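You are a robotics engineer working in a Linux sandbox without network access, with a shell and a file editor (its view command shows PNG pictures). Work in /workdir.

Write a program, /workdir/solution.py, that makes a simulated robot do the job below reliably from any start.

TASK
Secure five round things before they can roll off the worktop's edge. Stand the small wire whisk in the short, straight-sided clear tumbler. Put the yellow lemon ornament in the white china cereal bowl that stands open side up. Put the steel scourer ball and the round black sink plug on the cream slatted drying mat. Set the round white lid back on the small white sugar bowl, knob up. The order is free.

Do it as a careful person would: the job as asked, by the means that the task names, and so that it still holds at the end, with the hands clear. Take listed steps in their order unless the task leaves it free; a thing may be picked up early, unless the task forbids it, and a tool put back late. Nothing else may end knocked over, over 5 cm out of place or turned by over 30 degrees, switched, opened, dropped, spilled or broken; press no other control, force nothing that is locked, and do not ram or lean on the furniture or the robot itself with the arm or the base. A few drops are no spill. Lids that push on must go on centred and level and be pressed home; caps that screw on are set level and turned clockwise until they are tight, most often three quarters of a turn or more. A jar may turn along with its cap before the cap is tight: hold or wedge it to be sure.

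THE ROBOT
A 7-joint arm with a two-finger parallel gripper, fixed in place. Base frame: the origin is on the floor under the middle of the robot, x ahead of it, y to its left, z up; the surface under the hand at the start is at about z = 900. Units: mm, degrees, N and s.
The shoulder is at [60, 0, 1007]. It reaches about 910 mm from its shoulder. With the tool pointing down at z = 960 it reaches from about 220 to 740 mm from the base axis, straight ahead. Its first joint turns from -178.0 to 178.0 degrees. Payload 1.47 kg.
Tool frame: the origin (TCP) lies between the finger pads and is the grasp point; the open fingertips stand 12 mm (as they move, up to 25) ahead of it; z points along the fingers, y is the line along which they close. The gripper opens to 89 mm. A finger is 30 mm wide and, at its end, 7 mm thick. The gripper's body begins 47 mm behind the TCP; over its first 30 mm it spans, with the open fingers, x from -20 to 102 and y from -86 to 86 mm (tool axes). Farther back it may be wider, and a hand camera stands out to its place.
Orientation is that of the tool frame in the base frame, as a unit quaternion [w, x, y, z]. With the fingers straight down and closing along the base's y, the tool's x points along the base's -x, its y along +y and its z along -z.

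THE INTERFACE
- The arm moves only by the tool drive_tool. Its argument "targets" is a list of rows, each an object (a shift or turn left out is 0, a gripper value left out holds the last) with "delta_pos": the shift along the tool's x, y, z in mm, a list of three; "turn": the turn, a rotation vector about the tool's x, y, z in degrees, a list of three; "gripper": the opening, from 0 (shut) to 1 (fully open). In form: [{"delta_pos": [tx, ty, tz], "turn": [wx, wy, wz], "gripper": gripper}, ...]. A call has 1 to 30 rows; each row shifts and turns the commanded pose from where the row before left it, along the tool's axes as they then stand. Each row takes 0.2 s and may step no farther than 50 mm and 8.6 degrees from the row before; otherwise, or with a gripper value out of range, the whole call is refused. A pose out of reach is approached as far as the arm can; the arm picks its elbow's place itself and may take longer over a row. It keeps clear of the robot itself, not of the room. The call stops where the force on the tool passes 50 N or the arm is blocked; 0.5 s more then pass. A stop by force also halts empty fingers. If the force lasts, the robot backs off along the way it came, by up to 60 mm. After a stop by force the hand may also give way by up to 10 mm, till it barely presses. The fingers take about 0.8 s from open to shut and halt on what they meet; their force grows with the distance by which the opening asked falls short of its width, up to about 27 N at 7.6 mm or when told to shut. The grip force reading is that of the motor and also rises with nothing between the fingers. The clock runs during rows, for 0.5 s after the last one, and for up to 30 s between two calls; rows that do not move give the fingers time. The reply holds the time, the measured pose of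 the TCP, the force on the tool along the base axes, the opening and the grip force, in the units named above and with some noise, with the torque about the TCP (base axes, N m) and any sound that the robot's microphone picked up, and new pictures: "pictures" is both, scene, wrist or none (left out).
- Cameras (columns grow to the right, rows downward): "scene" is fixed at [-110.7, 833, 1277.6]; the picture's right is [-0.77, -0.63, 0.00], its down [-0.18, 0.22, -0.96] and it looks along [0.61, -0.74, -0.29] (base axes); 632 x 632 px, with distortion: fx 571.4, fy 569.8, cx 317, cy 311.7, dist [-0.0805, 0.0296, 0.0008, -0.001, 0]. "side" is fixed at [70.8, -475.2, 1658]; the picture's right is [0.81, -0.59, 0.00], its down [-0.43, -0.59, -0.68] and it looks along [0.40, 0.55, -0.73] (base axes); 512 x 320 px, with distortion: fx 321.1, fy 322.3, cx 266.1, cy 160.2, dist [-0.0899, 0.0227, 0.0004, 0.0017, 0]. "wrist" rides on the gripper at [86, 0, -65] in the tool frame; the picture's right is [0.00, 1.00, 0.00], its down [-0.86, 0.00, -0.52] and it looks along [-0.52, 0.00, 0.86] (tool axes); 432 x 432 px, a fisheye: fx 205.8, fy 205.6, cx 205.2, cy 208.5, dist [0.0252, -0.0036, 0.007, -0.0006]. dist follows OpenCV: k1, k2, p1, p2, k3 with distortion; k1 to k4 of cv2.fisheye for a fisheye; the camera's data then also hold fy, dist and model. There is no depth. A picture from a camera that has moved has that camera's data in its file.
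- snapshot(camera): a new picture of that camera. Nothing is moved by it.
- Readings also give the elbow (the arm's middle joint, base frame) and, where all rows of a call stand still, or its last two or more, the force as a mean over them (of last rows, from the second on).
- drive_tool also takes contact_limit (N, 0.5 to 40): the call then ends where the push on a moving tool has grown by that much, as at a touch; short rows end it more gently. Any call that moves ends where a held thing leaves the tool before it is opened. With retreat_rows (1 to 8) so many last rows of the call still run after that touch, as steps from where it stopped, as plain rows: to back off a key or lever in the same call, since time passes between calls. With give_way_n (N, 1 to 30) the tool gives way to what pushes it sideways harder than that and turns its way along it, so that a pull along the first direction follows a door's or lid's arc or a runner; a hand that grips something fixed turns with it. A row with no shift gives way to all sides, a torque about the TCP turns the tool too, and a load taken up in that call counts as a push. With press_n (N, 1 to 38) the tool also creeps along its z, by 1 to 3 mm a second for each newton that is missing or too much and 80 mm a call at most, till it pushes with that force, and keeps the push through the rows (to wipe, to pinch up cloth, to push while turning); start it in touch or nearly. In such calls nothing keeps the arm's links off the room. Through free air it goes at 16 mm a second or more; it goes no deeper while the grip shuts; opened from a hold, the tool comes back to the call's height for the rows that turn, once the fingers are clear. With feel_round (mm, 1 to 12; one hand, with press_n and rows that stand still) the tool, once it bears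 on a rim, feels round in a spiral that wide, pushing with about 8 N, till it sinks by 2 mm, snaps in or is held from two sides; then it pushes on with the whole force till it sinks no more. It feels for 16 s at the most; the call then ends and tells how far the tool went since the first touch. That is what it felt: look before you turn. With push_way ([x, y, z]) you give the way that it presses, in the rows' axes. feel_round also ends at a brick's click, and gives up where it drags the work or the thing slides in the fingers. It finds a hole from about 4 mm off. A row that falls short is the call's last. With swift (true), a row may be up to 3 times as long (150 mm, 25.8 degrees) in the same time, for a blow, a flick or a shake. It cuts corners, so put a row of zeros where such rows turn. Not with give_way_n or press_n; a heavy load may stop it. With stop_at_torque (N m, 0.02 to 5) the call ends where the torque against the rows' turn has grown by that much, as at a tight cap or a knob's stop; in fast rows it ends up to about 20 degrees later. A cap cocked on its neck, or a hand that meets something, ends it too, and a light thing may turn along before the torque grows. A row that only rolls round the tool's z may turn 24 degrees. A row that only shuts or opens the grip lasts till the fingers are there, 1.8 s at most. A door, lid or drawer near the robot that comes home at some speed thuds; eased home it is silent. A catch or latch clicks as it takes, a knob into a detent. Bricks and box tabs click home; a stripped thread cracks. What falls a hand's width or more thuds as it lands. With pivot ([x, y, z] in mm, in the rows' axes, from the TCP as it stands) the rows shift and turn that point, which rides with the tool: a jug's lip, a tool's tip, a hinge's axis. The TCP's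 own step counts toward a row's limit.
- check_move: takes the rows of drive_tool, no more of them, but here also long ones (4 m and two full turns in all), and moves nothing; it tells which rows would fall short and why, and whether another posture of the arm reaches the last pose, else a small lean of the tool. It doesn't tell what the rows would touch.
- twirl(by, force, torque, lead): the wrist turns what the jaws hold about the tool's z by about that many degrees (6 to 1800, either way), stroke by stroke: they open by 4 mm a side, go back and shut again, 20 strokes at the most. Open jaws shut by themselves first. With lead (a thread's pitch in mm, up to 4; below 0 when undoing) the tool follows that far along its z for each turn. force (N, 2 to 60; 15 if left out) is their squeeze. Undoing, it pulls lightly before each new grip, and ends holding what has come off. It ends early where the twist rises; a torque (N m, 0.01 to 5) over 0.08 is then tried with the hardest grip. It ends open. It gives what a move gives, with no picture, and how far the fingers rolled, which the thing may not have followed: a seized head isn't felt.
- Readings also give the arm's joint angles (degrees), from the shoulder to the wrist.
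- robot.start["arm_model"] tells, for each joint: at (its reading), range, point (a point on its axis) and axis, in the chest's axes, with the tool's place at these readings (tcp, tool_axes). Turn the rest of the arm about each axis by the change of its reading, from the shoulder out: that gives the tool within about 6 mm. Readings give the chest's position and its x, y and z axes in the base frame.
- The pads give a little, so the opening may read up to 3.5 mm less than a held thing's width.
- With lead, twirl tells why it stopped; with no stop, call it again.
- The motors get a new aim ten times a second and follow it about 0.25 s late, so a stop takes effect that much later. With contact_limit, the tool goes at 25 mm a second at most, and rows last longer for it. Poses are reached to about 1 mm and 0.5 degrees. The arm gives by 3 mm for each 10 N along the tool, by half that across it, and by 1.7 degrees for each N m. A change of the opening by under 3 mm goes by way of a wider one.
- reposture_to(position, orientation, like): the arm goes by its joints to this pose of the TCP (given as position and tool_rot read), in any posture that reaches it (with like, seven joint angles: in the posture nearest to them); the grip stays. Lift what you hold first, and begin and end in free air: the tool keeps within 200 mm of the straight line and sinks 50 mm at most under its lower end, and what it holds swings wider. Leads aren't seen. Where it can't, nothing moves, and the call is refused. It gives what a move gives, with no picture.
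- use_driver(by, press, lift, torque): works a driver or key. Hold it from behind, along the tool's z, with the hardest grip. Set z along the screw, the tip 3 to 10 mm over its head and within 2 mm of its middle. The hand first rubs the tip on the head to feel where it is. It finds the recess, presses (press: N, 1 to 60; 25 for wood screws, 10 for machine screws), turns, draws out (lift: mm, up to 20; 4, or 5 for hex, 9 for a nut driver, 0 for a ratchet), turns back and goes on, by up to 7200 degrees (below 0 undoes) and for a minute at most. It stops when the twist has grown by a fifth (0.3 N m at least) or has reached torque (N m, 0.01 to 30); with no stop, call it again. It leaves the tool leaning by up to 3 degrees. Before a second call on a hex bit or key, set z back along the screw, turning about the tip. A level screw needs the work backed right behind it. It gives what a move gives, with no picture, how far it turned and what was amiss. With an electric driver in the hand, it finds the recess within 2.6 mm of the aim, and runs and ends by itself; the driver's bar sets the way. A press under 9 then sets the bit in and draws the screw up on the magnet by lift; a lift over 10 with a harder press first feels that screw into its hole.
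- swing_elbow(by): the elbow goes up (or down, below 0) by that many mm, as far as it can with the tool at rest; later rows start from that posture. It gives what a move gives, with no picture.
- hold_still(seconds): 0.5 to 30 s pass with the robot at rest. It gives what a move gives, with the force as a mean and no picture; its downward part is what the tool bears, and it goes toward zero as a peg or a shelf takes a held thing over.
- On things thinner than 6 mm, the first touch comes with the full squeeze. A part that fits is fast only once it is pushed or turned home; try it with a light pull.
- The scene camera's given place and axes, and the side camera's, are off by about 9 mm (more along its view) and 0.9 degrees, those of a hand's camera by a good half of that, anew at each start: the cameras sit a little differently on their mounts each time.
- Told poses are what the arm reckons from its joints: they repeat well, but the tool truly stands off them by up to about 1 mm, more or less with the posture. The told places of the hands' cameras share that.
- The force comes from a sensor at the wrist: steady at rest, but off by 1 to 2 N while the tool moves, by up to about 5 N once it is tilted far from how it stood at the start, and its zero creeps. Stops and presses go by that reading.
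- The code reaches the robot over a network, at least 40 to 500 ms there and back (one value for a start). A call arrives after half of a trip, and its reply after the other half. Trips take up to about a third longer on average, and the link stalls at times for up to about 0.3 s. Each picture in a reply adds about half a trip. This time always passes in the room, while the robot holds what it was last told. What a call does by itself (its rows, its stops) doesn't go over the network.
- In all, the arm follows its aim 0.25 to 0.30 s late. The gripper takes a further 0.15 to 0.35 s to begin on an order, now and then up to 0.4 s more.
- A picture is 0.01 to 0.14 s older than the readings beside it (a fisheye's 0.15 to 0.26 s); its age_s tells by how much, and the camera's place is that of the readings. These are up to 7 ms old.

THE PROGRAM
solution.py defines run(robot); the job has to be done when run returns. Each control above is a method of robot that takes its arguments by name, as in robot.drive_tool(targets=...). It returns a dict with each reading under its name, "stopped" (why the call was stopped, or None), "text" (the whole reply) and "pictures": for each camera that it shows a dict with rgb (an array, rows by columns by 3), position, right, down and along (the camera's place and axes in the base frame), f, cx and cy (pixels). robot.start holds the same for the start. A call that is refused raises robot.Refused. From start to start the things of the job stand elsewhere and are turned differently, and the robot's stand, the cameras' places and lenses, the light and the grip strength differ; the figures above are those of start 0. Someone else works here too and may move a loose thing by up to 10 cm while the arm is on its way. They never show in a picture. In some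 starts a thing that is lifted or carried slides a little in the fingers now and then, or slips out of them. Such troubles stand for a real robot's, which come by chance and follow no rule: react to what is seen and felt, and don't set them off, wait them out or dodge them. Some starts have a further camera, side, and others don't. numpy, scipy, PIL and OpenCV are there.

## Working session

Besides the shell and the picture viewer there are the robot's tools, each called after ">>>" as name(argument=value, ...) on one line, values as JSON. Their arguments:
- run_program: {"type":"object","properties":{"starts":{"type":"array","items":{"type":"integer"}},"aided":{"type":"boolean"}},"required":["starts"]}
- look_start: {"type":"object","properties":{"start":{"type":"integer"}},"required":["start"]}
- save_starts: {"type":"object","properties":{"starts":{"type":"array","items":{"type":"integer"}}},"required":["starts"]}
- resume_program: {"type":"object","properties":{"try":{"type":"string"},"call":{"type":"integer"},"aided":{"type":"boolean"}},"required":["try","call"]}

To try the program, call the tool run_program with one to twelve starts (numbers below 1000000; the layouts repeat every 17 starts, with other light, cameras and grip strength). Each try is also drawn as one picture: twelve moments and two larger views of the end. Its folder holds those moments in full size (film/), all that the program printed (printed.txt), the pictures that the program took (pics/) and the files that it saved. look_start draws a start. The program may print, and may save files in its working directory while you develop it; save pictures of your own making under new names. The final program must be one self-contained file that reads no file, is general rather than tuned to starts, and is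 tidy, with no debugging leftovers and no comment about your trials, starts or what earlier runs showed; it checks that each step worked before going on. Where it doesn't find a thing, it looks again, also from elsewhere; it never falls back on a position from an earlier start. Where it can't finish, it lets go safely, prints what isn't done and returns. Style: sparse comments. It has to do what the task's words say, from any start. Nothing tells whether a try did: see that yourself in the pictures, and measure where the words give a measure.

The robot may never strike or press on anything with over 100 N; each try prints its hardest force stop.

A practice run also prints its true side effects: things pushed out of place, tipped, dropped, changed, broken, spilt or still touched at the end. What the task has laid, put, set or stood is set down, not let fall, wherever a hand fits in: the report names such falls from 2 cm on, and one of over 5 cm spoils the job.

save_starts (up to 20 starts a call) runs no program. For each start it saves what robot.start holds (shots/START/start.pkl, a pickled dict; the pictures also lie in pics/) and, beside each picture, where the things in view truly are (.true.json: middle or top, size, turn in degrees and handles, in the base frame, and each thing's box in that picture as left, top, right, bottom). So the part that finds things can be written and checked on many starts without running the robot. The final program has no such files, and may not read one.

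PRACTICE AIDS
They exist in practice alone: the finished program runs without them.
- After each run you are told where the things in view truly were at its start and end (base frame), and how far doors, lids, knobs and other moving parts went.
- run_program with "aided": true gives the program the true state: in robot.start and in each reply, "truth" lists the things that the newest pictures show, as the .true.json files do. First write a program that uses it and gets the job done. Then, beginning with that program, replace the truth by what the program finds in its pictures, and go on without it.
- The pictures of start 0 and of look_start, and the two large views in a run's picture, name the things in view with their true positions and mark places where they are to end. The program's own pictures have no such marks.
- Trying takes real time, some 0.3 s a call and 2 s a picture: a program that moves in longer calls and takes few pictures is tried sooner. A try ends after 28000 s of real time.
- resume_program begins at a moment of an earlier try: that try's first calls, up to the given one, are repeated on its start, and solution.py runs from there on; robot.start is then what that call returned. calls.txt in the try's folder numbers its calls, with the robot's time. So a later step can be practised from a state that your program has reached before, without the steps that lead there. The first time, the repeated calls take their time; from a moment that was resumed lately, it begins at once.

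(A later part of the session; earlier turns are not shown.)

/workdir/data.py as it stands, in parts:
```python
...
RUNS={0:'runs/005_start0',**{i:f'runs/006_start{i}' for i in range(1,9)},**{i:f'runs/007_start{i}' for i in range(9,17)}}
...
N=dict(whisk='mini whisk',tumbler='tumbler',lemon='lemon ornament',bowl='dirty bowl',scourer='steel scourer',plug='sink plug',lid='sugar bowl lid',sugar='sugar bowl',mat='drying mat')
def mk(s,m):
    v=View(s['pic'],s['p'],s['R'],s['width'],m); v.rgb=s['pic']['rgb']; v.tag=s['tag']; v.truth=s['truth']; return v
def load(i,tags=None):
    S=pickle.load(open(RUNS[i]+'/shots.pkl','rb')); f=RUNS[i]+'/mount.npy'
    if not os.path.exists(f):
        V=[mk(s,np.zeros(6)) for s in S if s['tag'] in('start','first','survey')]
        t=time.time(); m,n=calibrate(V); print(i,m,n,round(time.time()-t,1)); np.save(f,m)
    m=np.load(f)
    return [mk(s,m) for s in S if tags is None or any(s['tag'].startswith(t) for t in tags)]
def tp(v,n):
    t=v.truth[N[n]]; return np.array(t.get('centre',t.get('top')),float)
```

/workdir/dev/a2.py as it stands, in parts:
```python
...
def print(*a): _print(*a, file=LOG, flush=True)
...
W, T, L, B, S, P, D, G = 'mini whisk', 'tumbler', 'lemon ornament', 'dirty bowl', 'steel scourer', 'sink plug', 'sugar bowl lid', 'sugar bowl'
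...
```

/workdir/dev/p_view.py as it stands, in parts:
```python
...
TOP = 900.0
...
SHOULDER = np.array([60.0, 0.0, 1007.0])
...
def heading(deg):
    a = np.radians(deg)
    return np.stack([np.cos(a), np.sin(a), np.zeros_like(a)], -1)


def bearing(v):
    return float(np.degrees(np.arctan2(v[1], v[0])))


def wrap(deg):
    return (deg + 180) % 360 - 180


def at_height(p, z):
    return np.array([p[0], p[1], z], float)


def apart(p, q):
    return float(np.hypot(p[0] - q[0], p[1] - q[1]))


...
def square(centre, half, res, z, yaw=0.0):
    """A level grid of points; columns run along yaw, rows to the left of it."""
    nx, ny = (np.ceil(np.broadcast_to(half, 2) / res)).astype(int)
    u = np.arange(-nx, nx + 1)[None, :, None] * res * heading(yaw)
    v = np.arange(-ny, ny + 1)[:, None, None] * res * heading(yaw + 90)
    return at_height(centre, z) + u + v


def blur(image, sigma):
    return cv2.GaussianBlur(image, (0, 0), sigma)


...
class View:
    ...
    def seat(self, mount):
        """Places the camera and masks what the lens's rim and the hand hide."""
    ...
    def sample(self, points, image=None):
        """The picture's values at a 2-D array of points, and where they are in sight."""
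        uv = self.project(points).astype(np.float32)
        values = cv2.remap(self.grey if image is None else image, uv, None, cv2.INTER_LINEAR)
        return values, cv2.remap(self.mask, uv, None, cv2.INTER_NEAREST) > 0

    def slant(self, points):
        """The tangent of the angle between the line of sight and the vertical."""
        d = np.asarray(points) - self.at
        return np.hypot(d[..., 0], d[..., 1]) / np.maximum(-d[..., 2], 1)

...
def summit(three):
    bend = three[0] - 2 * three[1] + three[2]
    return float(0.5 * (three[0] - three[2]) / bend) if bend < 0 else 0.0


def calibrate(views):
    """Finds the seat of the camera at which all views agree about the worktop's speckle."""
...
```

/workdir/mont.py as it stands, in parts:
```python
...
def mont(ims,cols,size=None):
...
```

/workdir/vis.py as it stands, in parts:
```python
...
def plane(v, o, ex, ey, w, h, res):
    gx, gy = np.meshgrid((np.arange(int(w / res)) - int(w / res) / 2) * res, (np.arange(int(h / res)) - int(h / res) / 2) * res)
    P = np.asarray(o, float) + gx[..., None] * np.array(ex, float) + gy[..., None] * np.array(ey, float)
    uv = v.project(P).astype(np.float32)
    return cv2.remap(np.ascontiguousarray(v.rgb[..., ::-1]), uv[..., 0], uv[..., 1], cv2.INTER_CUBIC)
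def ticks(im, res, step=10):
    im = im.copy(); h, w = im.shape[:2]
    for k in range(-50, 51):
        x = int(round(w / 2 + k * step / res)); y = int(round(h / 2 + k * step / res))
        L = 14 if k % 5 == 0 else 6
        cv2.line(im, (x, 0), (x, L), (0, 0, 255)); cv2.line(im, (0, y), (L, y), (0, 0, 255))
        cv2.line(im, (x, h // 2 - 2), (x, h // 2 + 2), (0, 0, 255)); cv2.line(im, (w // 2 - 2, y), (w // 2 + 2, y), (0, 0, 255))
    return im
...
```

```bash
cd /workdir; cat dev/p_view.py; cat data.py; cat vis.py; cat mont.py; cat sheet.py
```

```text
import cv2
import numpy as np
from scipy import ndimage
from scipy.optimize import least_squares
from scipy.spatial.transform import Rotation as Rot

TOP = 900.0
UP = np.array([0.0, 0.0, 1.0])
SHOULDER = np.array([60.0, 0.0, 1007.0])
CAMERA = np.array([86.0, 0.0, -64.0])
OPEN = 88.8


# ---------------------------------------------------------------- geometry

def heading(deg):
    a = np.radians(deg)
    return np.stack([np.cos(a), np.sin(a), np.zeros_like(a)], -1)


def bearing(v):
    return float(np.degrees(np.arctan2(v[1], v[0])))


def wrap(deg):
    return (deg + 180) % 360 - 180


def at_height(p, z):
    return np.array([p[0], p[1], z], float)


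def apart(p, q):
    return float(np.hypot(p[0] - q[0], p[1] - q[1]))


def fingertip(width):
    """How far the fingertips stand ahead of the TCP at an opening."""
    return float(np.interp(width, [0, 22, 36, 53, 76, 89], [24, 24.5, 23.7, 21.7, 16.4, 11.5]))


def square(centre, half, res, z, yaw=0.0):
    """A level grid of points; columns run along yaw, rows to the left of it."""
    nx, ny = (np.ceil(np.broadcast_to(half, 2) / res)).astype(int)
    u = np.arange(-nx, nx + 1)[None, :, None] * res * heading(yaw)
    v = np.arange(-ny, ny + 1)[:, None, None] * res * heading(yaw + 90)
    return at_height(centre, z) + u + v


def blur(image, sigma):
    return cv2.GaussianBlur(image, (0, 0), sigma)


# ---------------------------------------------------------------- hand camera

class View:
    """One fisheye picture. mount corrects the camera's seat (mm, degrees, in its own axes)."""

    def __init__(self, picture, tcp, axes, width, mount):
        self.told_at = np.array(picture['position'], float)
        u, _, vt = np.linalg.svd(np.stack([picture['right'], picture['down'], picture['along']], 1))
        self.told_axes = u @ vt
        self.f = np.array([picture['f'], picture.get('fy', picture['f'])], float)
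        self.c = np.array([picture['cx'], picture['cy']], float)
        self.k = np.array(picture['dist'], float)
        self.tcp, self.tool_axes, self.width = tcp, axes, width
        self.log = np.log(np.asarray(picture['rgb'], np.float32) + 8)
        self.seat(mount)
        seen = self.log[self.mask > 0]
        pale = seen[seen.min(1) >= np.percentile(seen.min(1), 70)]
        self.log -= np.median(pale, 0)
        self.grey = self.log.mean(2)

    def pose(self, mount):
        turn = Rot.from_rotvec(mount[3:], degrees=True).as_matrix()
        return self.told_at + self.told_axes @ mount[:3], self.told_axes @ turn

    def seat(self, mount):
        """Places the camera and masks what the lens's rim and the hand hide."""
        self.at, self.axes = self.pose(mount)
        rows, cols = np.indices(self.log.shape[:2])
        u, v = (cols - self.c[0]) / self.f[0], (rows - self.c[1]) / self.f[1]
        palm = self.project(self.tcp + np.array([(38, y, -53) for y in range(-60, 61, 20)]) @ self.tool_axes.T)
        self.mask = ((np.hypot(u, v) < 1.08) & (rows < np.interp(cols, *palm.T))).astype(np.uint8)
        hand = np.zeros_like(self.mask)
        w, t = self.width / 2, fingertip(self.width)
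        for side in (-1, 1):
            levels = [(t, w, w + 7), (t - 14, w, w + 12), (t - 36, w - 2, w + 14), (t - 52, w - 6, w + 28),
                      (-55, 0.5 * w, w + 48)]
            for pair in zip(levels, levels[1:]):
                box = np.array([(x, side * y, z) for z, *ys in pair for y in ys for x in (-17, 17)])
                corners = self.project(self.tcp + box @ self.tool_axes.T)
                cv2.fillConvexPoly(hand, cv2.convexHull(corners.astype(np.int32)), 1)
        margin = 7 if np.any(mount) else 31
        self.mask[cv2.dilate(hand, np.ones((margin, margin), np.uint8)) > 0] = 0

    def project(self, points):
        d = (np.asarray(points) - self.at) @ self.axes
        r = np.hypot(d[..., 0], d[..., 1]) + 1e-9
        t = np.arctan2(r, d[..., 2])
        return self.c + self.f * d[..., :2] * (t * self.bulge(t) / r)[..., None]

    def bulge(self, t):
        t2, k = t * t, self.k
        return 1 + t2 * (k[0] + t2 * (k[1] + t2 * (k[2] + t2 * k[3])))

    def rays(self, pixels):
        """Unit directions of pixels in the camera's own axes."""
        q = (np.asarray(pixels, float) - self.c) / self.f
        r = np.hypot(q[..., 0], q[..., 1]) + 1e-9
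        t = r
        for _ in range(6):
            t = r / self.bulge(t)
        return np.concatenate([q * (np.sin(t) / r)[..., None], np.cos(t)[..., None]], -1)

    def sample(self, points, image=None):
        """The picture's values at a 2-D array of points, and where they are in sight."""
        uv = self.project(points).astype(np.float32)
        values = cv2.remap(self.grey if image is None else image, uv, None, cv2.INTER_LINEAR)
        return values, cv2.remap(self.mask, uv, None, cv2.INTER_NEAREST) > 0

    def slant(self, points):
        """The tangent of the angle between the line of sight and the vertical."""
        d = np.asarray(points) - self.at
        return np.hypot(d[..., 0], d[..., 1]) / np.maximum(-d[..., 2], 1)

    def pixel(self, point):
        """The size of a pixel at a point, in mm."""
        return float(np.linalg.norm(point - self.at) / self.f[0])


def speckle(view, points):
    grey, seen = view.sample(points)
    return np.clip(blur(grey, 0.8) - blur(grey, 3), -0.04, 0.04), seen & (view.slant(points) < 1.3)


def match_speckle(a, b, reach):
    """Pairs of rays, one from each view, that meet the same patch of the worktop."""
    res = (max(a.at[2], b.at[2]) - TOP) / 260
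    points = square((a.at + b.at) / 2, 200 * res, res, TOP)
    (first, seen_a), (second, seen_b) = speckle(a, points), speckle(b, points)
    seen = seen_a & seen_b
    w, s = 15, int(reach / res) + 2
    pairs = []
    for y in range(w + s, len(points) - w - s, 26):
        for x in range(w + s, len(points) - w - s, 26):
            patch = np.s_[y - w:y + w + 1, x - w:x + w + 1]
            if not seen[patch].all():
                continue
            around = second[y - w - s:y + w + s + 1, x - w - s:x + w + s + 1]
            c = cv2.matchTemplate(around, first[patch], cv2.TM_CCOEFF_NORMED)
            _, best, _, (i, j) = cv2.minMaxLoc(c)
            rest = c.copy()
            rest[max(0, j - 3):j + 4, max(0, i - 3):i + 4] = 0
            if best > 0.4 and rest.max() < 0.7 * best and 0 < i < 2 * s and 0 < j < 2 * s:
                shift = [i - s + summit(c[j, i - 1:i + 2]), j - s + summit(c[j - 1:j + 2, i]), 0]
                pairs.append([points[y, x], points[y, x] + res * np.array(shift)])
    if len(pairs) < 4:
        return None
    pairs = np.array(pairs)
    return a.rays(a.project(pairs[:, 0])), b.rays(b.project(pairs[:, 1]))


def summit(three):
    bend = three[0] - 2 * three[1] + three[2]
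    return float(0.5 * (three[0] - three[2]) / bend) if bend < 0 else 0.0


def calibrate(views):
    """Finds the seat of the camera at which all views agree about the worktop's speckle."""
    mount = np.zeros(6)
    for reach in (28, 5):
        pairs = [(a, b, match_speckle(a, b, reach)) for i, a in enumerate(views) for b in views[:i]
                 if apart(a.at, b.at) < 1.2 * (a.at[2] - TOP)]
        pairs = [pair for pair in pairs if pair[2]]

        def hits(view, rays, trial):
            at, axes = view.pose(trial)
            d = rays @ axes.T
            return at[:2] + d[:, :2] * ((TOP - at[2]) / d[:, 2:])

        def misses(trial):
            gaps = [(hits(a, ra, trial) - hits(b, rb, trial)).ravel() for a, b, (ra, rb) in pairs]
            return np.concatenate(gaps + [trial[:3] / 5, trial[3:] / 0.5])

        for scale in (3.0, 0.7):
            mount = least_squares(misses, mount, loss='cauchy', f_scale=scale).x
        for view in views:
            view.seat(mount)
    return mount, int((np.abs(misses(mount)) < 1).sum()) // 2
import pickle,os,sys,time
from vis import *
from p_view import *
RUNS={0:'runs/005_start0',**{i:f'runs/006_start{i}' for i in range(1,9)},**{i:f'runs/007_start{i}' for i in range(9,17)}}
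if os.path.exists('moreruns.txt'):
    for l in open('moreruns.txt'):
        k,p=l.split(); RUNS[int(k)]=p
N=dict(whisk='mini whisk',tumbler='tumbler',lemon='lemon ornament',bowl='dirty bowl',scourer='steel scourer',plug='sink plug',lid='sugar bowl lid',sugar='sugar bowl',mat='drying mat')
def mk(s,m):
    v=View(s['pic'],s['p'],s['R'],s['width'],m); v.rgb=s['pic']['rgb']; v.tag=s['tag']; v.truth=s['truth']; return v
def load(i,tags=None):
    S=pickle.load(open(RUNS[i]+'/shots.pkl','rb')); f=RUNS[i]+'/mount.npy'
    if not os.path.exists(f):
        V=[mk(s,np.zeros(6)) for s in S if s['tag'] in('start','first','survey')]
        t=time.time(); m,n=calibrate(V); print(i,m,n,round(time.time()-t,1)); np.save(f,m)
    m=np.load(f)
    return [mk(s,m) for s in S if tags is None or any(s['tag'].startswith(t) for t in tags)]
def tp(v,n):
    t=v.truth[N[n]]; return np.array(t.get('centre',t.get('top')),float)
import numpy as np, cv2, pickle, sys
sys.path.insert(0,'dev')
from mont import mont
np.set_printoptions(suppress=True,precision=2,linewidth=170)
def plane(v, o, ex, ey, w, h, res):
    gx, gy = np.meshgrid((np.arange(int(w / res)) - int(w / res) / 2) * res, (np.arange(int(h / res)) - int(h / res) / 2) * res)
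    P = np.asarray(o, float) + gx[..., None] * np.array(ex, float) + gy[..., None] * np.array(ey, float)
    uv = v.project(P).astype(np.float32)
    return cv2.remap(np.ascontiguousarray(v.rgb[..., ::-1]), uv[..., 0], uv[..., 1], cv2.INTER_CUBIC)
def ticks(im, res, step=10):
    im = im.copy(); h, w = im.shape[:2]
    for k in range(-50, 51):
        x = int(round(w / 2 + k * step / res)); y = int(round(h / 2 + k * step / res))
        L = 14 if k % 5 == 0 else 6
        cv2.line(im, (x, 0), (x, L), (0, 0, 255)); cv2.line(im, (0, y), (L, y), (0, 0, 255))
        cv2.line(im, (x, h // 2 - 2), (x, h // 2 + 2), (0, 0, 255)); cv2.line(im, (w // 2 - 2, y), (w // 2 + 2, y), (0, 0, 255))
    return im
def topv(v, c, w, h, res): return ticks(plane(v, c, (0, -1, 0), (-1, 0, 0), w, h, res), res)
def vert(v, c, w, h, res):
    d = np.array(c, float) - v.at; d[2] = 0; d /= np.linalg.norm(d)
    return ticks(plane(v, c, (d[1], -d[0], 0), (0, 0, -1), w, h, res), res)
import cv2,numpy as np,sys
def mont(ims,cols,size=None):
    if size: ims=[cv2.resize(i,size,interpolation=cv2.INTER_CUBIC) for i in ims]
    h=max(i.shape[0] for i in ims); w=max(i.shape[1] for i in ims)
    rows=(len(ims)+cols-1)//cols
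    o=np.zeros((rows*h,cols*w,3),np.uint8)
    for k,i in enumerate(ims):
        if i.ndim==2: i=cv2.cvtColor(i,cv2.COLOR_GRAY2BGR)
        o[k//cols*h:k//cols*h+i.shape[0],k%cols*w:k%cols*w+i.shape[1]]=i
    return o
import sys,pickle,cv2,numpy as np
from mont import mont
def sheet(path,keys,out='v/a.png',cols=5,size=360):
    S=pickle.load(open(path+'/shots.pkl','rb')); ims=[]
    for i,s in enumerate(S):
        if any(k in s['tag'] for k in keys):
            im=cv2.resize(np.ascontiguousarray(s['pic']['rgb'][...,::-1]),(size,size),interpolation=cv2.INTER_AREA)
            cv2.putText(im,f"{i} {s['tag']}",(2,size-6),0,0.5,(0,255,255),1); ims.append(im)
    cv2.imwrite(out,mont(ims,cols))
if __name__=='__main__': sheet(sys.argv[1],sys.argv[2:])
```

```bash
cd /workdir; python sheet.py runs/006_start3 start first survey; cp v/a.png v/b.png; python sheet.py runs/007_start12 start first survey; cat t3.py | head -60; cat t4.py | head -80
```

```text
from data import *
ims=[];ms=[]
for i in range(17):
    V=load(i)
    S=[v for v in V if v.tag=='survey']
    for n,z in (('lid',908),):
        c=at_height(tp(S[-1],n),z)
        for v in sorted(S,key=lambda v:v.slant(c))[:3]+[v for v in V if v.tag in('pre sugar bowl lid',)][-1:]:
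            ims.append(plane(v,c,(0,-1,0),(-1,0,0),140,140,1.0))
    if i in (0,3,8):
        for t in ('survey','pre sink plug','at whisk','at lemon ornament'):
            v=[v for v in V if v.tag==t][0]; im=v.rgb[...,::-1].copy(); im[...,2][v.mask==0]=120; ms.append(cv2.resize(im,(300,300)))
a=mont(ims,12); b=mont(ms,6)
cv2.imwrite('v/a.png',np.vstack([np.pad(a,((0,0),(0,b.shape[1]-a.shape[1]),(0,0))),b]))
from data import *
Z=dict(lemon=923,scourer=918,plug=905,lid=908,sugar=965,tumbler=992,bowl=968)
prof={n:[] for n in Z}; ims=[]
for i in range(17):
    V=load(i,['survey'])
    for n,z in Z.items():
        c=at_height(tp(V[-1],n),z); rr=np.arange(0,90,1.0)
        P=c+rr[None,:,None]*heading(np.arange(0,360,5.0))[:,None]
        k=0
        for v in sorted(V,key=lambda v:v.slant(c)):
            L,ok=v.sample(P,v.log)
            if v.slant(c)<0.9 and ok[:,:50].all():
                g=L.mean(2); hp=v.sample(P,abs(v.grey-blur(v.grey,1.5)))[0]
                prof[n].append([np.median(g,0),np.median((L[...,0]+L[...,1])/2-L[...,2],0),np.median(L[...,0]-L[...,1],0),hp.mean(0)]); k+=1
                if k<=2 and n in('bowl','tumbler','sugar','scourer') and i%2: ims.append((n,plane(v,c,(0,-1,0),(-1,0,0),*((180,180,1.8) if n=='bowl' else (130,130,1.3)))))
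for n in Z:
    A=np.array(prof[n]); idx={'bowl':[10,40,60,66,68,70,71,72,73,74,75,76,78,84]}.get(n,[5,15,25,29,31,33,34,35,36,37,38,39,40,42,46,52])
    print(n,len(A),idx)
    for c,name in enumerate(['grey','yel','rg','hp']):
        if c in(1,2) and n!='lemon': continue
        for q in (5,50,95):
            if c==3 and n not in ('lid','scourer','plug','sugar'): continue
            if q!=50 and n in('tumbler','bowl'): continue
            print('  ',name,q,(np.percentile(A[:,c],q,axis=0)[idx]*(100 if c<3 else 1000)).round().astype(int))
cv2.imwrite('v/a.png',mont([b for a,b in sorted(ims,key=lambda x:x[0])],16))
```

View /workdir/v/b.png

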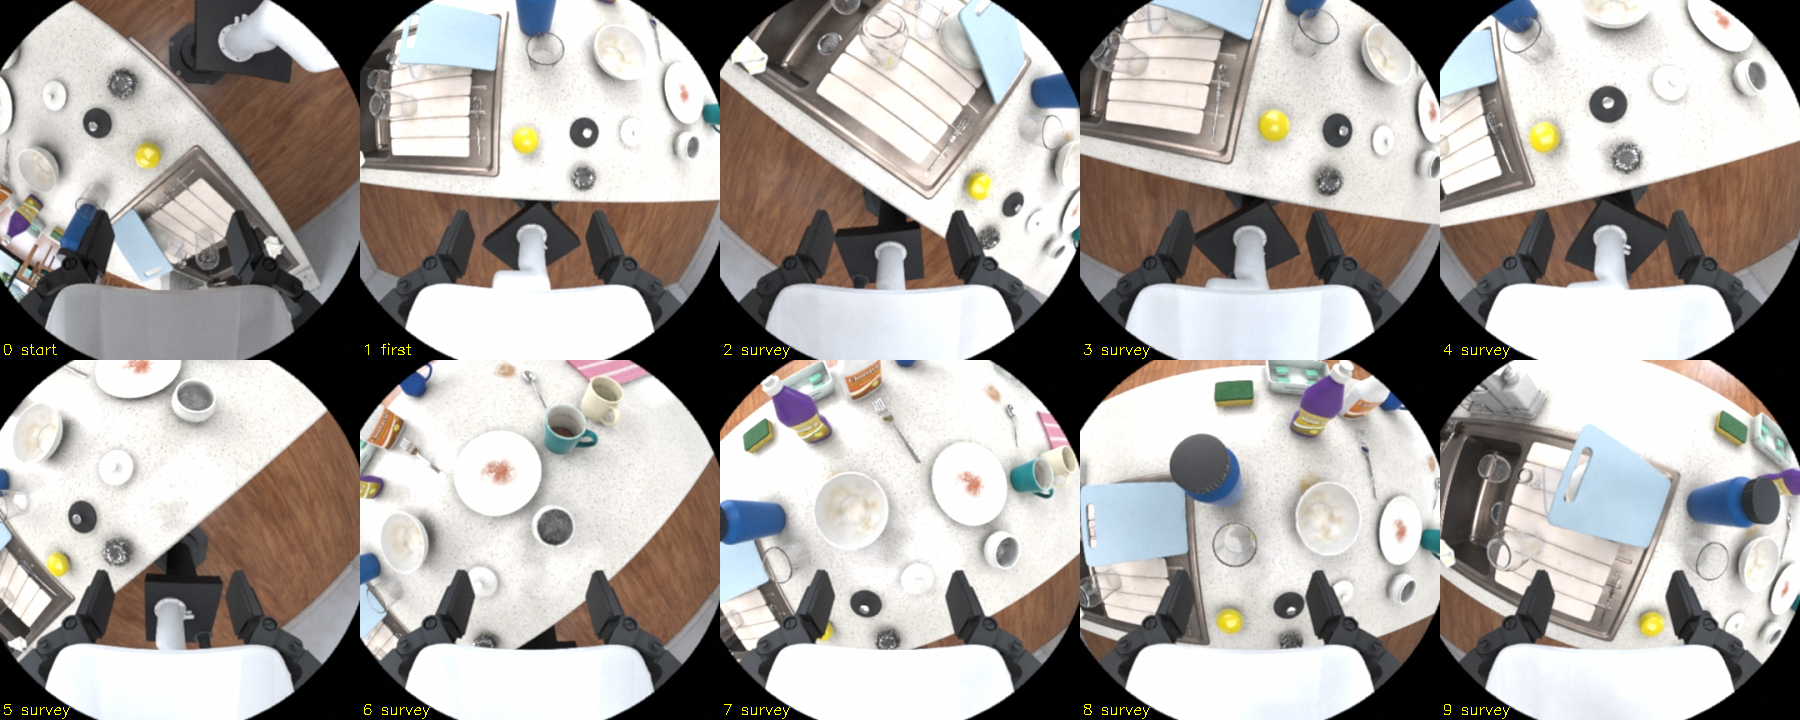

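View /workdir/v/a.png

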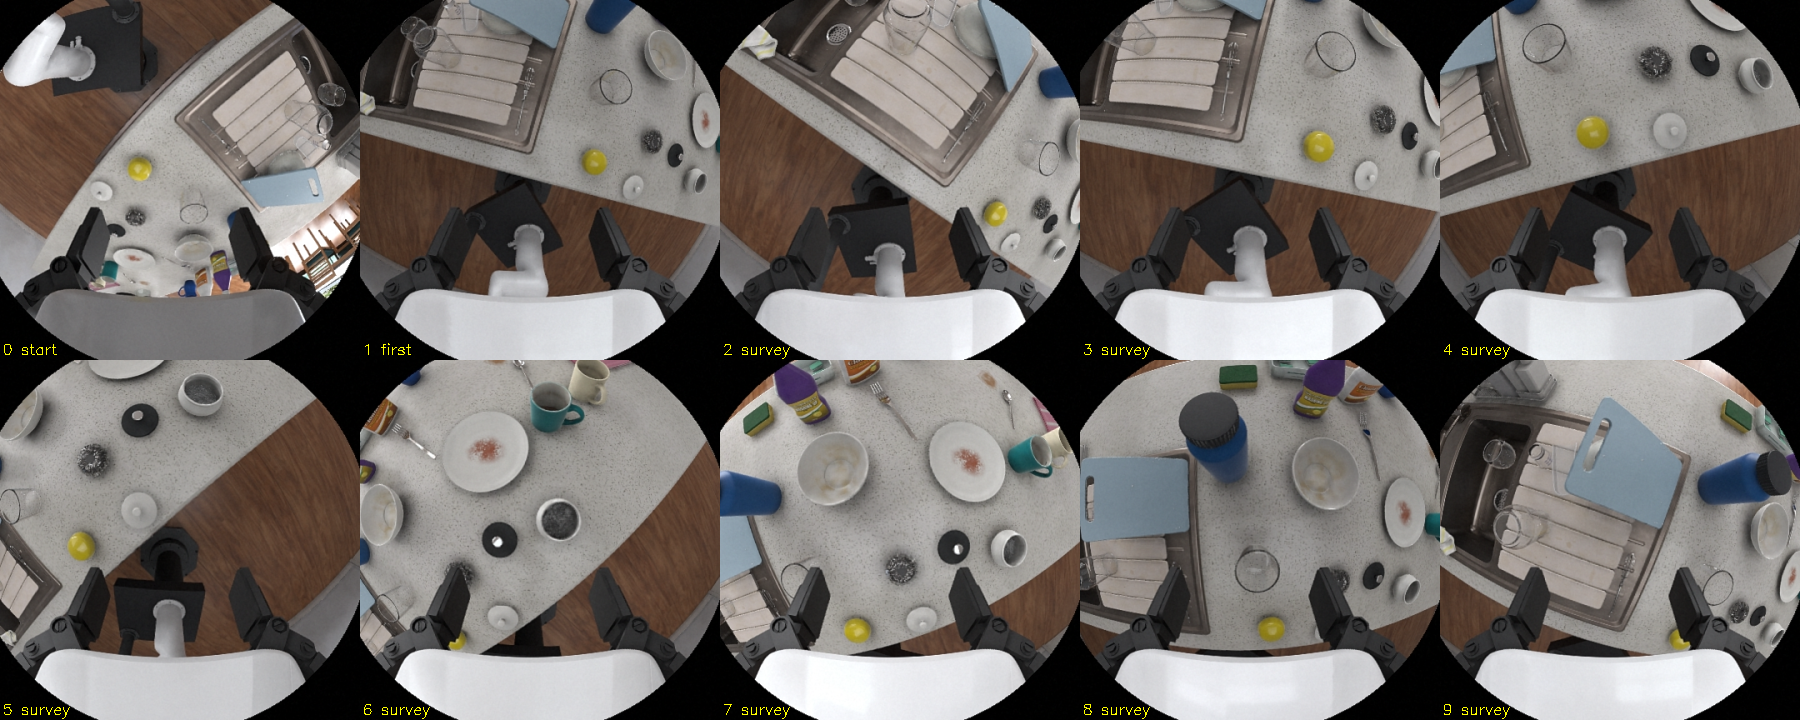

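```bash
cd /workdir; cat > dev/p_round.py <<'EOF'
from p_view import *
from collections import namedtuple


# ---------------------------------------------------------------- round things

# level: height of the outline above the foot; edges: (radius, +1 if brighter outside); face: an annulus inside
Kind = namedtuple('Kind', 'name radius height level edges face')
LEMON = Kind('lemon', 34, 46, 23, [(34, 1)], (0, 26))
SCOURER = Kind('scourer', 36, 35, 18, [(34.5, 1)], (10, 28))
PLUG = Kind('plug', 40, 32, 4, [(40, 1)], (22, 35))
LID = Kind('lid', 39, 36, 8, [(39, -1)], (18, 33))
SUGAR = Kind('sugar bowl', 45, 65, 65, [(34, 1), (39.5, -1)], (0, 16))
TUMBLER = Kind('tumbler', 40, 92, 92, [(36.5, -1), (40.5, 1)], (0, 30))
BOWL = Kind('cereal bowl', 75, 68, 68, [(70.5, 1), (75.5, -1)], (45, 64))


def ramp(x, zero, one):
    return np.clip((x - zero) / (one - zero), 0, 1)


def yellowness(log):
    return np.minimum(log[..., 0], log[..., 1]) - log[..., 2]


def face_cue(kind, grey, colour, yellow, rough):
    """How much each point looks like the surface of that kind of thing, from 0 to 1."""
    plain = ramp(colour, 0.45, 0.25)
    if kind is LEMON:
        return ramp(yellow, 0.4, 0.8)
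    if kind is SCOURER:
        return ramp(grey, -0.25, -0.5) * ramp(rough, 0.04, 0.08) * plain
    if kind is PLUG:
        return ramp(grey, -0.5, -0.8) * ramp(rough, 0.09, 0.05)
    if kind is LID:
        return ramp(grey, -0.35, -0.2) * plain
    if kind is SUGAR:
        return ramp(grey, -0.15, -0.4) * plain
    return ramp(grey, -0.8, -0.5) * plain


def ring_evidence(view, kind, points, res):
    log, seen = view.sample(points, view.log)
    seen = (seen & (view.slant(points) < 1.5)).astype(np.float32)
    grey, yellow = log.mean(2), yellowness(log)
    soft = 2.0 if kind is SCOURER else 1.0
    shade = blur(-0.5 * yellow if kind is LEMON else grey, max(soft / res, 0.5))
    gy, gx = np.gradient(shade, res)
    size = np.sqrt(gx ** 2 + gy ** 2 + 0.012 ** 2) / np.maximum(seen, 1e-6)
    n = int((kind.radius + 6) / res)
    y, x = np.mgrid[-n:n + 1, -n:n + 1] * res
    r = np.hypot(x, y) + 1e-9
    rings = [np.exp(-0.5 * ((r - radius) / max(soft, 0.6 * res)) ** 2) for radius, _ in kind.edges]
    signed = sum(ring * sign for ring, (_, sign) in zip(rings, kind.edges))

    def spread(image, kernel):
        return cv2.filter2D(image, -1, kernel.astype(np.float32), borderType=cv2.BORDER_CONSTANT)

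    total = sum(rings).sum()
    cover = spread(seen, sum(rings) / total)
    edge = (spread(gx / size, signed * x / r) + spread(gy / size, signed * y / r)) / total / np.maximum(cover, 0.3)
    rough = blur(view.sample(points, np.abs(view.grey - blur(view.grey, 1.5)))[0], 3 / res)
    cue = face_cue(kind, blur(grey, 2.5 / res), blur(np.ptp(log, axis=2), 2.5 / res), yellow, rough)
    face = (r >= kind.face[0]) & (r <= kind.face[1])
    face = spread(cue * seen, face / face.sum()) / np.maximum(spread(seen, face / face.sum()), 0.2)
    weight = ramp(cover, 0.3, 0.9) * ramp(view.slant(points), 1.5, 0.5).astype(np.float32)
    return edge * face, weight


def ring_map(views, kind, points, res):
    score, weight = 0, 0.15
    for view in views:
        s, w = ring_evidence(view, kind, points, res)
        score, weight = score + s * w, weight + w
    return score / weight


def peak(score, points):
    j, i = np.unravel_index(np.argmax(score[1:-1, 1:-1]), np.subtract(score.shape, 2))
    j, i = j + 1, i + 1
    shift = (np.clip(summit(score[j, i - 1:i + 2]), -1, 1) * (points[0, 1] - points[0, 0])
             + np.clip(summit(score[j - 1:j + 2, i]), -1, 1) * (points[1, 0] - points[0, 0]))
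    return points[j, i] + shift, float(score[j, i])
EOF
cat > t5.py <<'EOF'
from data import *
from p_round import *
K=dict(lemon=LEMON,scourer=SCOURER,plug=PLUG,lid=LID,sugar=SUGAR,tumbler=TUMBLER,bowl=BOWL)
ns=sys.argv[1:] or list(K)
out={n:[] for n in ns}; t0=time.time()
for i in range(17):
    V=load(i,['survey']); th=V[-1].truth['drying mat']['yaw']+90; mat=tp(V[-1],'mat')
    for n in ns:
        k=K[n]; P=square(mat+20*heading(th)-450*heading(th+90),(400,650),2,TOP+k.level,th)
        s=ring_map(V,k,P,2); t=tp(V[-1],n); d=np.linalg.norm(P[...,:2]-t[:2],axis=2)
        p,a=peak(np.where(d<15,s,0),P); q,b=peak(np.where(d>25,s,0),P)
        out[n].append((a,b,apart(p,t),(q-mat)@heading(th),(q-mat)@heading(th+90)))
for n in ns:
    A=np.array(out[n]); print(n); print(' true ',(A[:,0]*100).round().astype(int)); print(' false',(A[:,1]*100).round().astype(int)); print(' err  ',A[:,2].round(1)); print('  worst false at',A[A[:,1].argmax(),3:].round())
print((time.time()-t0)/17)
EOF
python t5.py
```

```text
lemon
 true  [78 77 78 75 81 80 76 84 74 76 74 76 80 75 77 79 76]
 false [12 20 13  9 17  8  9 10 23  9 11 13 17 21 13 10 15]
 err   [2.3 1.4 2.3 2.2 1.2 1.6 1.1 1.7 2.  1.3 1.5 0.6 2.1 2.2 1.4 1.6 1.3]
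  worst false at [ 342. -466.]
scourer
 true  [66 62 66 65 57 71 69 68 67 61 63 72 72 76 74 70 62]
 false [29 26 28 28 33 30 26 28 25 23 22 28 24 23 28 28 33]
 err   [2.8 1.9 0.4 2.6 1.8 2.4 3.9 1.4 1.3 1.7 1.7 1.2 4.7 0.6 1.3 3.2 2.1]
  worst false at [139. 191.]
plug
 true  [63 64 67 64 67 64 67 58 71 66 70 66 65 68 65 64 62]
 false [51 54 56 51 62 50 51 51 59 57 60 57 55 55 58 57 58]
 err   [3.7 2.8 1.1 3.1 1.  1.6 1.5 0.9 1.2 1.8 1.2 1.7 1.8 2.2 0.8 2.5 1.1]
  worst false at [ 188. -274.]
lid
 true  [78 82 86 73 90 84 72 83 84 79 72 78 83 84 82 76 84]
 false [42 41 37 38 36 36 35 35 35 37 39 37 36 36 36 35 37]
 err   [2.8 1.9 1.7 2.6 1.4 1.4 1.1 0.3 2.5 1.2 0.6 1.  2.1 2.4 0.1 1.5 1.7]
  worst false at [-263. -463.]
sugar
 true  [65 66 70 55 68 72 68 67 68 65 51 60 67 60 69 64 63]
 false [24 40 27 28 41 22 30 25 29 27 29 26 26 20 25 29 26]
 err   [2.2 2.5 1.3 2.6 1.3 1.3 1.2 0.4 2.7 1.1 0.8 1.3 1.6 2.3 0.6 1.8 1.6]
  worst false at [-42. 157.]
tumbler
 true  [58 63 52 55 65 66 52 72 63 62 64 65 69 60 64 70 51]
 false [26 19 16 28 15 31 29 27 22 28 16 16 15 15 16 35 15]
 err   [2.5 2.6 0.8 3.  0.7 1.5 1.6 0.5 1.1 2.4 0.4 1.8 1.8 2.1 0.8 2.4 1.1]
  worst false at [-368. -500.]
bowl
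 true  [53 64 66 55 70 64 53 61 63 59 58 59 67 61 64 55 64]
 false [11 12 11 14 12 11 12 11 10 13 10 11 12 10 10 12 11]
 err   [2.8 3.5 1.8 2.5 1.5 2.1 1.5 1.6 2.9 1.7 0.7 1.7 2.  2.9 0.6 1.2 1.7]
  worst false at [    2. -1044.]
7.894042253494263
```

```bash
cd /workdir; sed -i 's/return ramp(grey, -0.5, -0.8) \* ramp(rough, 0.09, 0.05)$/return ramp(grey, -0.5, -0.8) * ramp(rough, 0.09, 0.05) * plain/' dev/p_round.py; python t5.py plug
cat > t6.py <<'EOF'
from data import *
from p_round import *
K=dict(lemon=LEMON,scourer=SCOURER,plug=PLUG,lid=LID,sugar=SUGAR,tumbler=TUMBLER,bowl=BOWL)
cases=[(n,t+' '+N[n]) for n in('lemon','scourer','plug','lid') for t in('over','pre','at')]+[('sugar','dest '+N['lid']),('bowl','dest '+N['lemon']),('tumbler','dest whisk')]
out={c:[] for c in cases}
for i in range(17):
    V=load(i)
    for n,tag in cases:
        v=[v for v in V if v.tag==tag][-1]; k=K[n]; t=tp(v,n)
        P=square(t,k.radius+30,1,TOP+k.level)
        s=ring_map([v],k,P,1); p,a=peak(s,P); y=bearing(v.tool_axes[:,0]); e=p-t
        out[n,tag].append((a,e@heading(y),e@heading(y+90)))
for c in cases:
    A=np.array(out[c]); print(c,'score min/med',A[:,0].min().round(2),np.median(A[:,0]).round(2),'bias',A[:,1:].mean(0),'sd',A[:,1:].std(0),'max',abs(A[:,1:]).max(0))
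EOF
python t6.py
```

```text
plug
 true  [63 64 67 64 67 64 67 58 71 66 70 66 65 68 65 64 62]
 false [15 19 19 23 17 23 18 31 19 20 18 16 26 19 18 21 21]
 err   [3.7 2.8 1.1 3.1 1.  1.6 1.5 0.9 1.2 1.8 1.2 1.7 1.8 2.2 0.8 2.5 1.1]
  worst false at [  65. -961.]
1.1042530256159164
('lemon', 'over lemon ornament') score min/med 0.71 0.78 bias [-0.76 -0.67] sd [1.02 0.98] max [2.26 2.35]
('lemon', 'pre lemon ornament') score min/med 0.7 0.76 bias [-1.71 -0.8 ] sd [1.78 1.04] max [4.24 2.56]
('lemon', 'at lemon ornament') score min/med 0.58 0.71 bias [-3.06 -0.81] sd [3.3  1.26] max [7.79 2.83]
('scourer', 'over steel scourer') score min/med 0.54 0.68 bias [-1.93  0.64] sd [1.63 2.11] max [4.52 6.03]
('scourer', 'pre steel scourer') score min/med 0.5 0.57 bias [-2.63  1.09] sd [5.86 2.05] max [11.21  4.39]
('scourer', 'at steel scourer') score min/med 0.38 0.47 bias [10.64 -2.11] sd [4.07 2.77] max [14.85  7.67]
('plug', 'over sink plug') score min/med 0.73 0.84 bias [-0.89 -0.48] sd [1.01 1.14] max [2.6  2.83]
('plug', 'pre sink plug') score min/med 0.74 0.81 bias [-0.86 -0.49] sd [0.92 1.22] max [2.28 2.71]
('plug', 'at sink plug') score min/med 0.44 0.64 bias [-0.48 -0.59] sd [0.93 1.45] max [2.01 3.19]
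('lid', 'over sugar bowl lid') score min/med 0.56 0.73 bias [-1.16 -0.8 ] sd [1.21 1.24] max [3.95 3.17]
('lid', 'pre sugar bowl lid') score min/med 0.59 0.77 bias [-1.48 -0.78] sd [1.18 1.24] max [3.99 3.21]
('lid', 'at sugar bowl lid') score min/med 0.15 0.25 bias [40.99 -1.1 ] sd [30.01 26.29] max [80.41 61.92]
('sugar', 'dest sugar bowl lid') score min/med 0.39 0.65 bias [ 0.08 -0.52] sd [0.97 1.58] max [2.34 3.73]
('bowl', 'dest lemon ornament') score min/med 0.33 0.43 bias [-0.5  -0.93] sd [1.23 1.36] max [2.88 2.66]
('tumbler', 'dest whisk') score min/med 0.53 0.69 bias [ 0.93 -0.59] sd [0.81 1.06] max [2.68 2.43]
```

```bash
cd /workdir; cat > t7.py <<'EOF'
from data import *
from p_round import *
K=dict(lemon=LEMON,scourer=SCOURER,plug=PLUG,lid=LID,sugar=SUGAR,tumbler=TUMBLER,bowl=BOWL)
cases=[(n,t+' '+N[n]) for n in('plug','lid') for t in('over',)]+[('sugar','dest '+N['lid']),('bowl','dest '+N['lemon']),('tumbler','dest whisk')]
for i in range(17):
    V=load(i); row=[]
    for n,tag in cases:
        v=[v for v in V if v.tag==tag][-1]; k=K[n]; t=tp(v,n)
        P=square(t,k.radius+30,1,TOP+k.level)
        s=ring_map([v],k,P,1); p,a=peak(s,P); y=bearing(v.tool_axes[:,0]); e=p-t
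        row+=[e@heading(y),e@heading(y+90),wrap(y-bearing(t-SHOULDER))]
    print(i,' | '.join('%5.1f %5.1f (%4d)'%tuple(row[3*k:3*k+3]) for k in range(5)),np.load(RUNS[i]+'/mount.npy').round(1))
EOF
python t7.py
```

```text
0  -2.1  -0.1 (   0) |  -4.0  -0.7 (   0) |  -2.3  -0.4 (   0) |  -2.9  -0.5 (   0) |   0.2  -1.6 (-105) [ 5.9  4.2  8.5  0.4 -0.1  0.1]
1   1.0   1.3 (   0) |  -0.3   1.8 (   0) |   0.1   1.9 (   0) |   0.5   1.7 (   0) |   0.1  -1.0 (-149) [ 6.   0.4  4.5  0.2  0.3 -0.7]
2   0.4   0.1 (   0) |   0.4   0.2 (   0) |   1.0   0.3 (   0) |   0.9  -1.2 (   0) |   0.7   1.2 (-104) [-2.1 -4.7  2.9 -0.3  0.6 -0.7]
3  -1.3  -2.8 (   0) |  -0.8  -3.2 (   0) |   0.7  -3.1 (   0) |   0.3  -2.6 (   0) |   2.7  -1.0 (-119) [  2.6  -3.  -15.6  -0.2  -0.1  -0.2]
4  -0.5   0.2 (   0) |  -0.2  -1.3 (   0) |   1.0   0.3 (   0) |   1.0   0.5 (   0) |   1.1  -1.2 ( 164) [ 0.5 -0.5  2.5  0.2  0.2 -0.4]
5  -1.4  -1.1 (   0) |  -1.5  -2.0 (   0) |  -0.3  -2.2 (   0) |  -0.7  -2.4 (   0) |   0.9  -1.2 ( -89) [-1.1  5.3 -0.8  0.3 -0.5  0.6]
6  -1.1  -0.5 (   0) |  -2.2  -0.9 (   0) |   0.2  -1.4 (   0) |  -1.2  -1.2 (   0) |   0.1  -1.6 (-104) [ 1.3 -0.8  1.  -0.2  0.2 -0.4]
7  -0.9  -0.7 (   0) |  -1.0  -0.5 (   0) |   0.6  -0.7 (   0) |   0.6  -1.0 (   0) |   0.8  -1.1 ( -29) [-0.9 -3.2  3.4  0.3 -0.5  0.8]
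8  -0.4   2.2 (   0) |  -0.4   1.8 (   0) |  -0.8   3.7 (   0) |  -0.3   2.7 (   0) |   2.0   2.4 (-104) [ 0.6 -1.8  7.3 -0.5 -0.2 -1. ]
9  -0.9  -1.4 ( -14) |  -1.3  -1.7 (   0) |   0.2  -1.1 (   0) |  -0.6  -2.0 ( -15) |   1.6  -0.1 (-157) [ 1.8 -1.2 -5.8  0.1  0.  -0.2]
10   0.3   0.1 (   0) |  -0.3  -1.5 (   0) |   1.6  -0.7 (   0) |  -0.4  -1.0 (   0) |   0.9  -0.1 ( -74) [ 6.4 -1.1 -6.5  0.1 -0.3 -0.3]
11  -2.0  -0.5 (   0) |  -1.9  -0.9 (   0) |  -0.8  -0.1 (   0) |  -1.9  -0.9 (   0) |   1.0  -1.0 (-134) [ 0.2  2.7  7.7  0.2 -0.1 -0.3]
12   0.6  -1.5 (   0) |   1.0  -1.1 (   0) |   0.4  -0.0 (   0) |   1.3  -1.6 (   0) |   2.0  -0.4 ( -89) [ 1.8  1.2 -3.6  0.1  0.4 -0.1]
13  -2.6  -0.9 (   0) |  -3.3  -1.0 (   0) |  -1.7  -1.6 (   0) |  -2.9  -1.4 (   0) |  -0.2  -0.8 ( -89) [ -1.1   0.5 -11.8   0.1  -0.1   0.2]
14  -1.3   0.3 (   0) |  -1.5   0.4 (   0) |   0.4   0.1 (   0) |  -0.5  -0.8 (   0) |  -0.3  -0.1 ( -74) [ 7.2  1.6 -7.5 -0.1  0.5 -0.1]
15  -2.1  -1.3 (   0) |  -1.4  -1.7 (   0) |   0.5  -2.1 (   0) |  -1.5  -2.0 (   0) |   1.6  -2.0 ( -75) [ 3.6 -4.3 -8.9 -0.   0.4 -0. ]
16  -0.9  -1.7 (  14) |  -1.0  -1.4 (   0) |   0.5  -2.0 (   0) |  -0.4  -2.0 (   0) |   0.9  -0.3 (-119) [1.1 5.6 6.2 0.2 0.2 0.3]
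```

```bash
cd /workdir; cat > t8.py <<'EOF'
from data import *
from p_round import *
for i in range(17):
    V=load(i); row=[]
    for n,k in (('plug',PLUG),('lid',LID),('lemon',LEMON)):
        v=[v for v in V if v.tag=='over '+N[n]][-1]; t=tp(v,n)
        P=square(t,k.radius+30,1,TOP+k.level); p,a=peak(ring_map([v],k,P,1),P); y=bearing(v.tool_axes[:,0]); e=p-t
        h=[v for v in V if v.tag=='held '+N[n]][-1]; o=h.tool_axes.T@(tp(h,n)-h.tcp)
        row+=[e@heading(y+90),-o[1],e@heading(y+90)-o[1]]
    print(i,' | '.join('%5.1f %5.1f -> %5.1f'%tuple(row[3*k:3*k+3]) for k in range(3)))
EOF
python t8.py
```

```text
0  -0.1   0.6 ->   0.4 |  -0.7   0.8 ->   0.0 |  -0.5   0.3 ->  -0.2
1   1.3  -0.9 ->   0.4 |   1.8  -0.2 ->   1.6 |   0.3  -0.2 ->   0.0
2   0.1   0.7 ->   0.8 |   0.2   0.6 ->   0.8 |  -0.6   0.3 ->  -0.3
3  -2.8   0.7 ->  -2.1 |  -3.2   0.8 ->  -2.4 |  -2.4   0.6 ->  -1.8
4   0.2  -0.4 ->  -0.2 |  -1.3  -0.8 ->  -2.0 |   0.6  -0.5 ->   0.1
5  -1.1   0.8 ->  -0.2 |  -2.0   0.8 ->  -1.2 |  -1.7   0.0 ->  -1.7
6  -0.5   0.0 ->  -0.5 |  -0.9  -0.5 ->  -1.4 |  -1.1   0.1 ->  -1.0
7  -0.7   0.3 ->  -0.4 |  -0.5   0.8 ->   0.3 |  -0.8   0.8 ->   0.1
8   2.2  -0.6 ->   1.6 |   1.8  -1.1 ->   0.7 |   1.9   0.2 ->   2.1
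9  -1.4   0.3 ->  -1.1 |  -1.7   0.4 ->  -1.3 |  -1.5   0.5 ->  -1.1
10   0.1  -0.6 ->  -0.5 |  -1.5  -0.5 ->  -1.9 |  -0.6  -0.4 ->  -1.0
11  -0.5   0.5 ->   0.0 |  -0.9   0.5 ->  -0.4 |  -0.1   0.1 ->   0.0
12  -1.5   0.5 ->  -0.9 |  -1.1   0.1 ->  -1.0 |  -1.2  -0.1 ->  -1.3
13  -0.9   0.6 ->  -0.3 |  -1.0   1.0 ->   0.1 |  -1.1   0.0 ->  -1.1
14   0.3   0.5 ->   0.8 |   0.4   0.8 ->   1.2 |   0.3   1.2 ->   1.5
15  -1.3  -0.2 ->  -1.5 |  -1.7  -0.7 ->  -2.4 |  -1.3  -0.1 ->  -1.4
16  -1.7   0.3 ->  -1.4 |  -1.4   0.2 ->  -1.2 |  -1.4   0.5 ->  -1.0
```

```bash
cd /workdir; cat > t9.py <<'EOF'
from data import *
from p_round import *
import p_view
for i in (1,3,5,8,10,15,16):
    V=load(i); row=[]
    S=pickle.load(open(RUNS[i]+'/shots.pkl','rb'))
    C=[mk(s,np.zeros(6)) for s in S if s['tag'] in('start','first','survey','dest whisk','in whisk','after2 whisk','over sugar bowl lid','after2 sugar bowl lid')]
    m,cnt=calibrate(C); m0=np.load(RUNS[i]+'/mount.npy')
    for n,k in (('plug',PLUG),('lid',LID),('lemon',LEMON)):
        v=[v for v in V if v.tag=='over '+N[n]][-1]; t=tp(v,n)
        h=[v for v in V if v.tag=='held '+N[n]][-1]; o=h.tool_axes.T@(tp(h,n)-h.tcp)
        for mm in (m0,m):
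            v.seat(mm)
            P=square(t,k.radius+30,1,TOP+k.level); p,a=peak(ring_map([v],k,P,1),P); y=bearing(v.tool_axes[:,0]); e=p-t
            row+=[e@heading(y),e@heading(y+90)-o[1]]
    print(i,' | '.join('%5.1f %5.1f -> %5.1f %5.1f'%tuple(row[4*k:4*k+4]) for k in range(3)),(m-m0).round(1),cnt)
EOF
python t9.py
```

```text
1   1.0   0.4 ->   0.9  -0.1 |  -0.3   1.6 ->  -0.5   1.1 |   0.6   0.0 ->   0.3  -0.3 [ 0.5 -0.   0.  -0.   0.   0.1] 2024
3  -1.3  -2.1 ->  -1.2  -1.8 |  -0.8  -2.4 ->  -0.8  -2.1 |  -0.2  -1.8 ->   0.2  -1.8 [-0.4 -0.3 -0.  -0.   0.  -0. ] 1988
5  -1.4  -0.2 ->  -1.4   0.0 |  -1.5  -1.2 ->  -1.5  -0.8 |  -1.4  -1.7 ->  -1.4  -1.3 [-0.4 -0.1 -0.  -0.   0.  -0. ] 2635
8  -0.4   1.6 ->  -0.3  -0.6 |  -0.4   0.7 ->  -0.3  -1.3 |   0.9   2.1 ->   1.2  -0.1 [ 2.6 -0.   0.3  0.  -0.1  0.2] 1818
10   0.3  -0.5 ->   0.3  -0.3 |  -0.3  -1.9 ->  -0.3  -1.7 |   0.3  -1.0 ->   0.4  -0.8 [-0.3  0.   0.1  0.   0.   0. ] 2980
15  -2.1  -1.5 ->  -2.1  -1.5 |  -1.4  -2.4 ->  -1.4  -2.3 |  -2.3  -1.4 ->  -2.3  -1.3 [-0.1 -0.   0.  -0.   0.  -0. ] 2820
16  -0.9  -1.4 ->  -0.8  -1.3 |  -1.0  -1.2 ->  -0.9  -1.1 |  -1.4  -1.0 ->  -1.3  -0.9 [-0.1 -0.2 -0.1 -0.   0.   0. ] 2359
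```

```bash
cd /workdir; cat > t10.py <<'EOF'
from data import *
ims=[]
for i in (3,12,7,14):
    V=load(i); S=[v for v in V if v.tag=='survey']; c=at_height(tp(S[-1],'whisk'),906); y=S[-1].truth['mini whisk']['yaw']+90
    for v in sorted(S,key=lambda v:v.slant(c))[:3]+[[v for v in V if v.tag==t][-1] for t in('over whisk','over2 whisk','pre whisk')]:
        ims.append(ticks(plane(v,c,heading(y),heading(y-90),230,110,0.52),0.52))
cv2.imwrite('v/a.png',mont([ims[6*a+b] for b in range(6) for a in range(4)],4))
EOF
python t10.py
```

```text
(no output)
```

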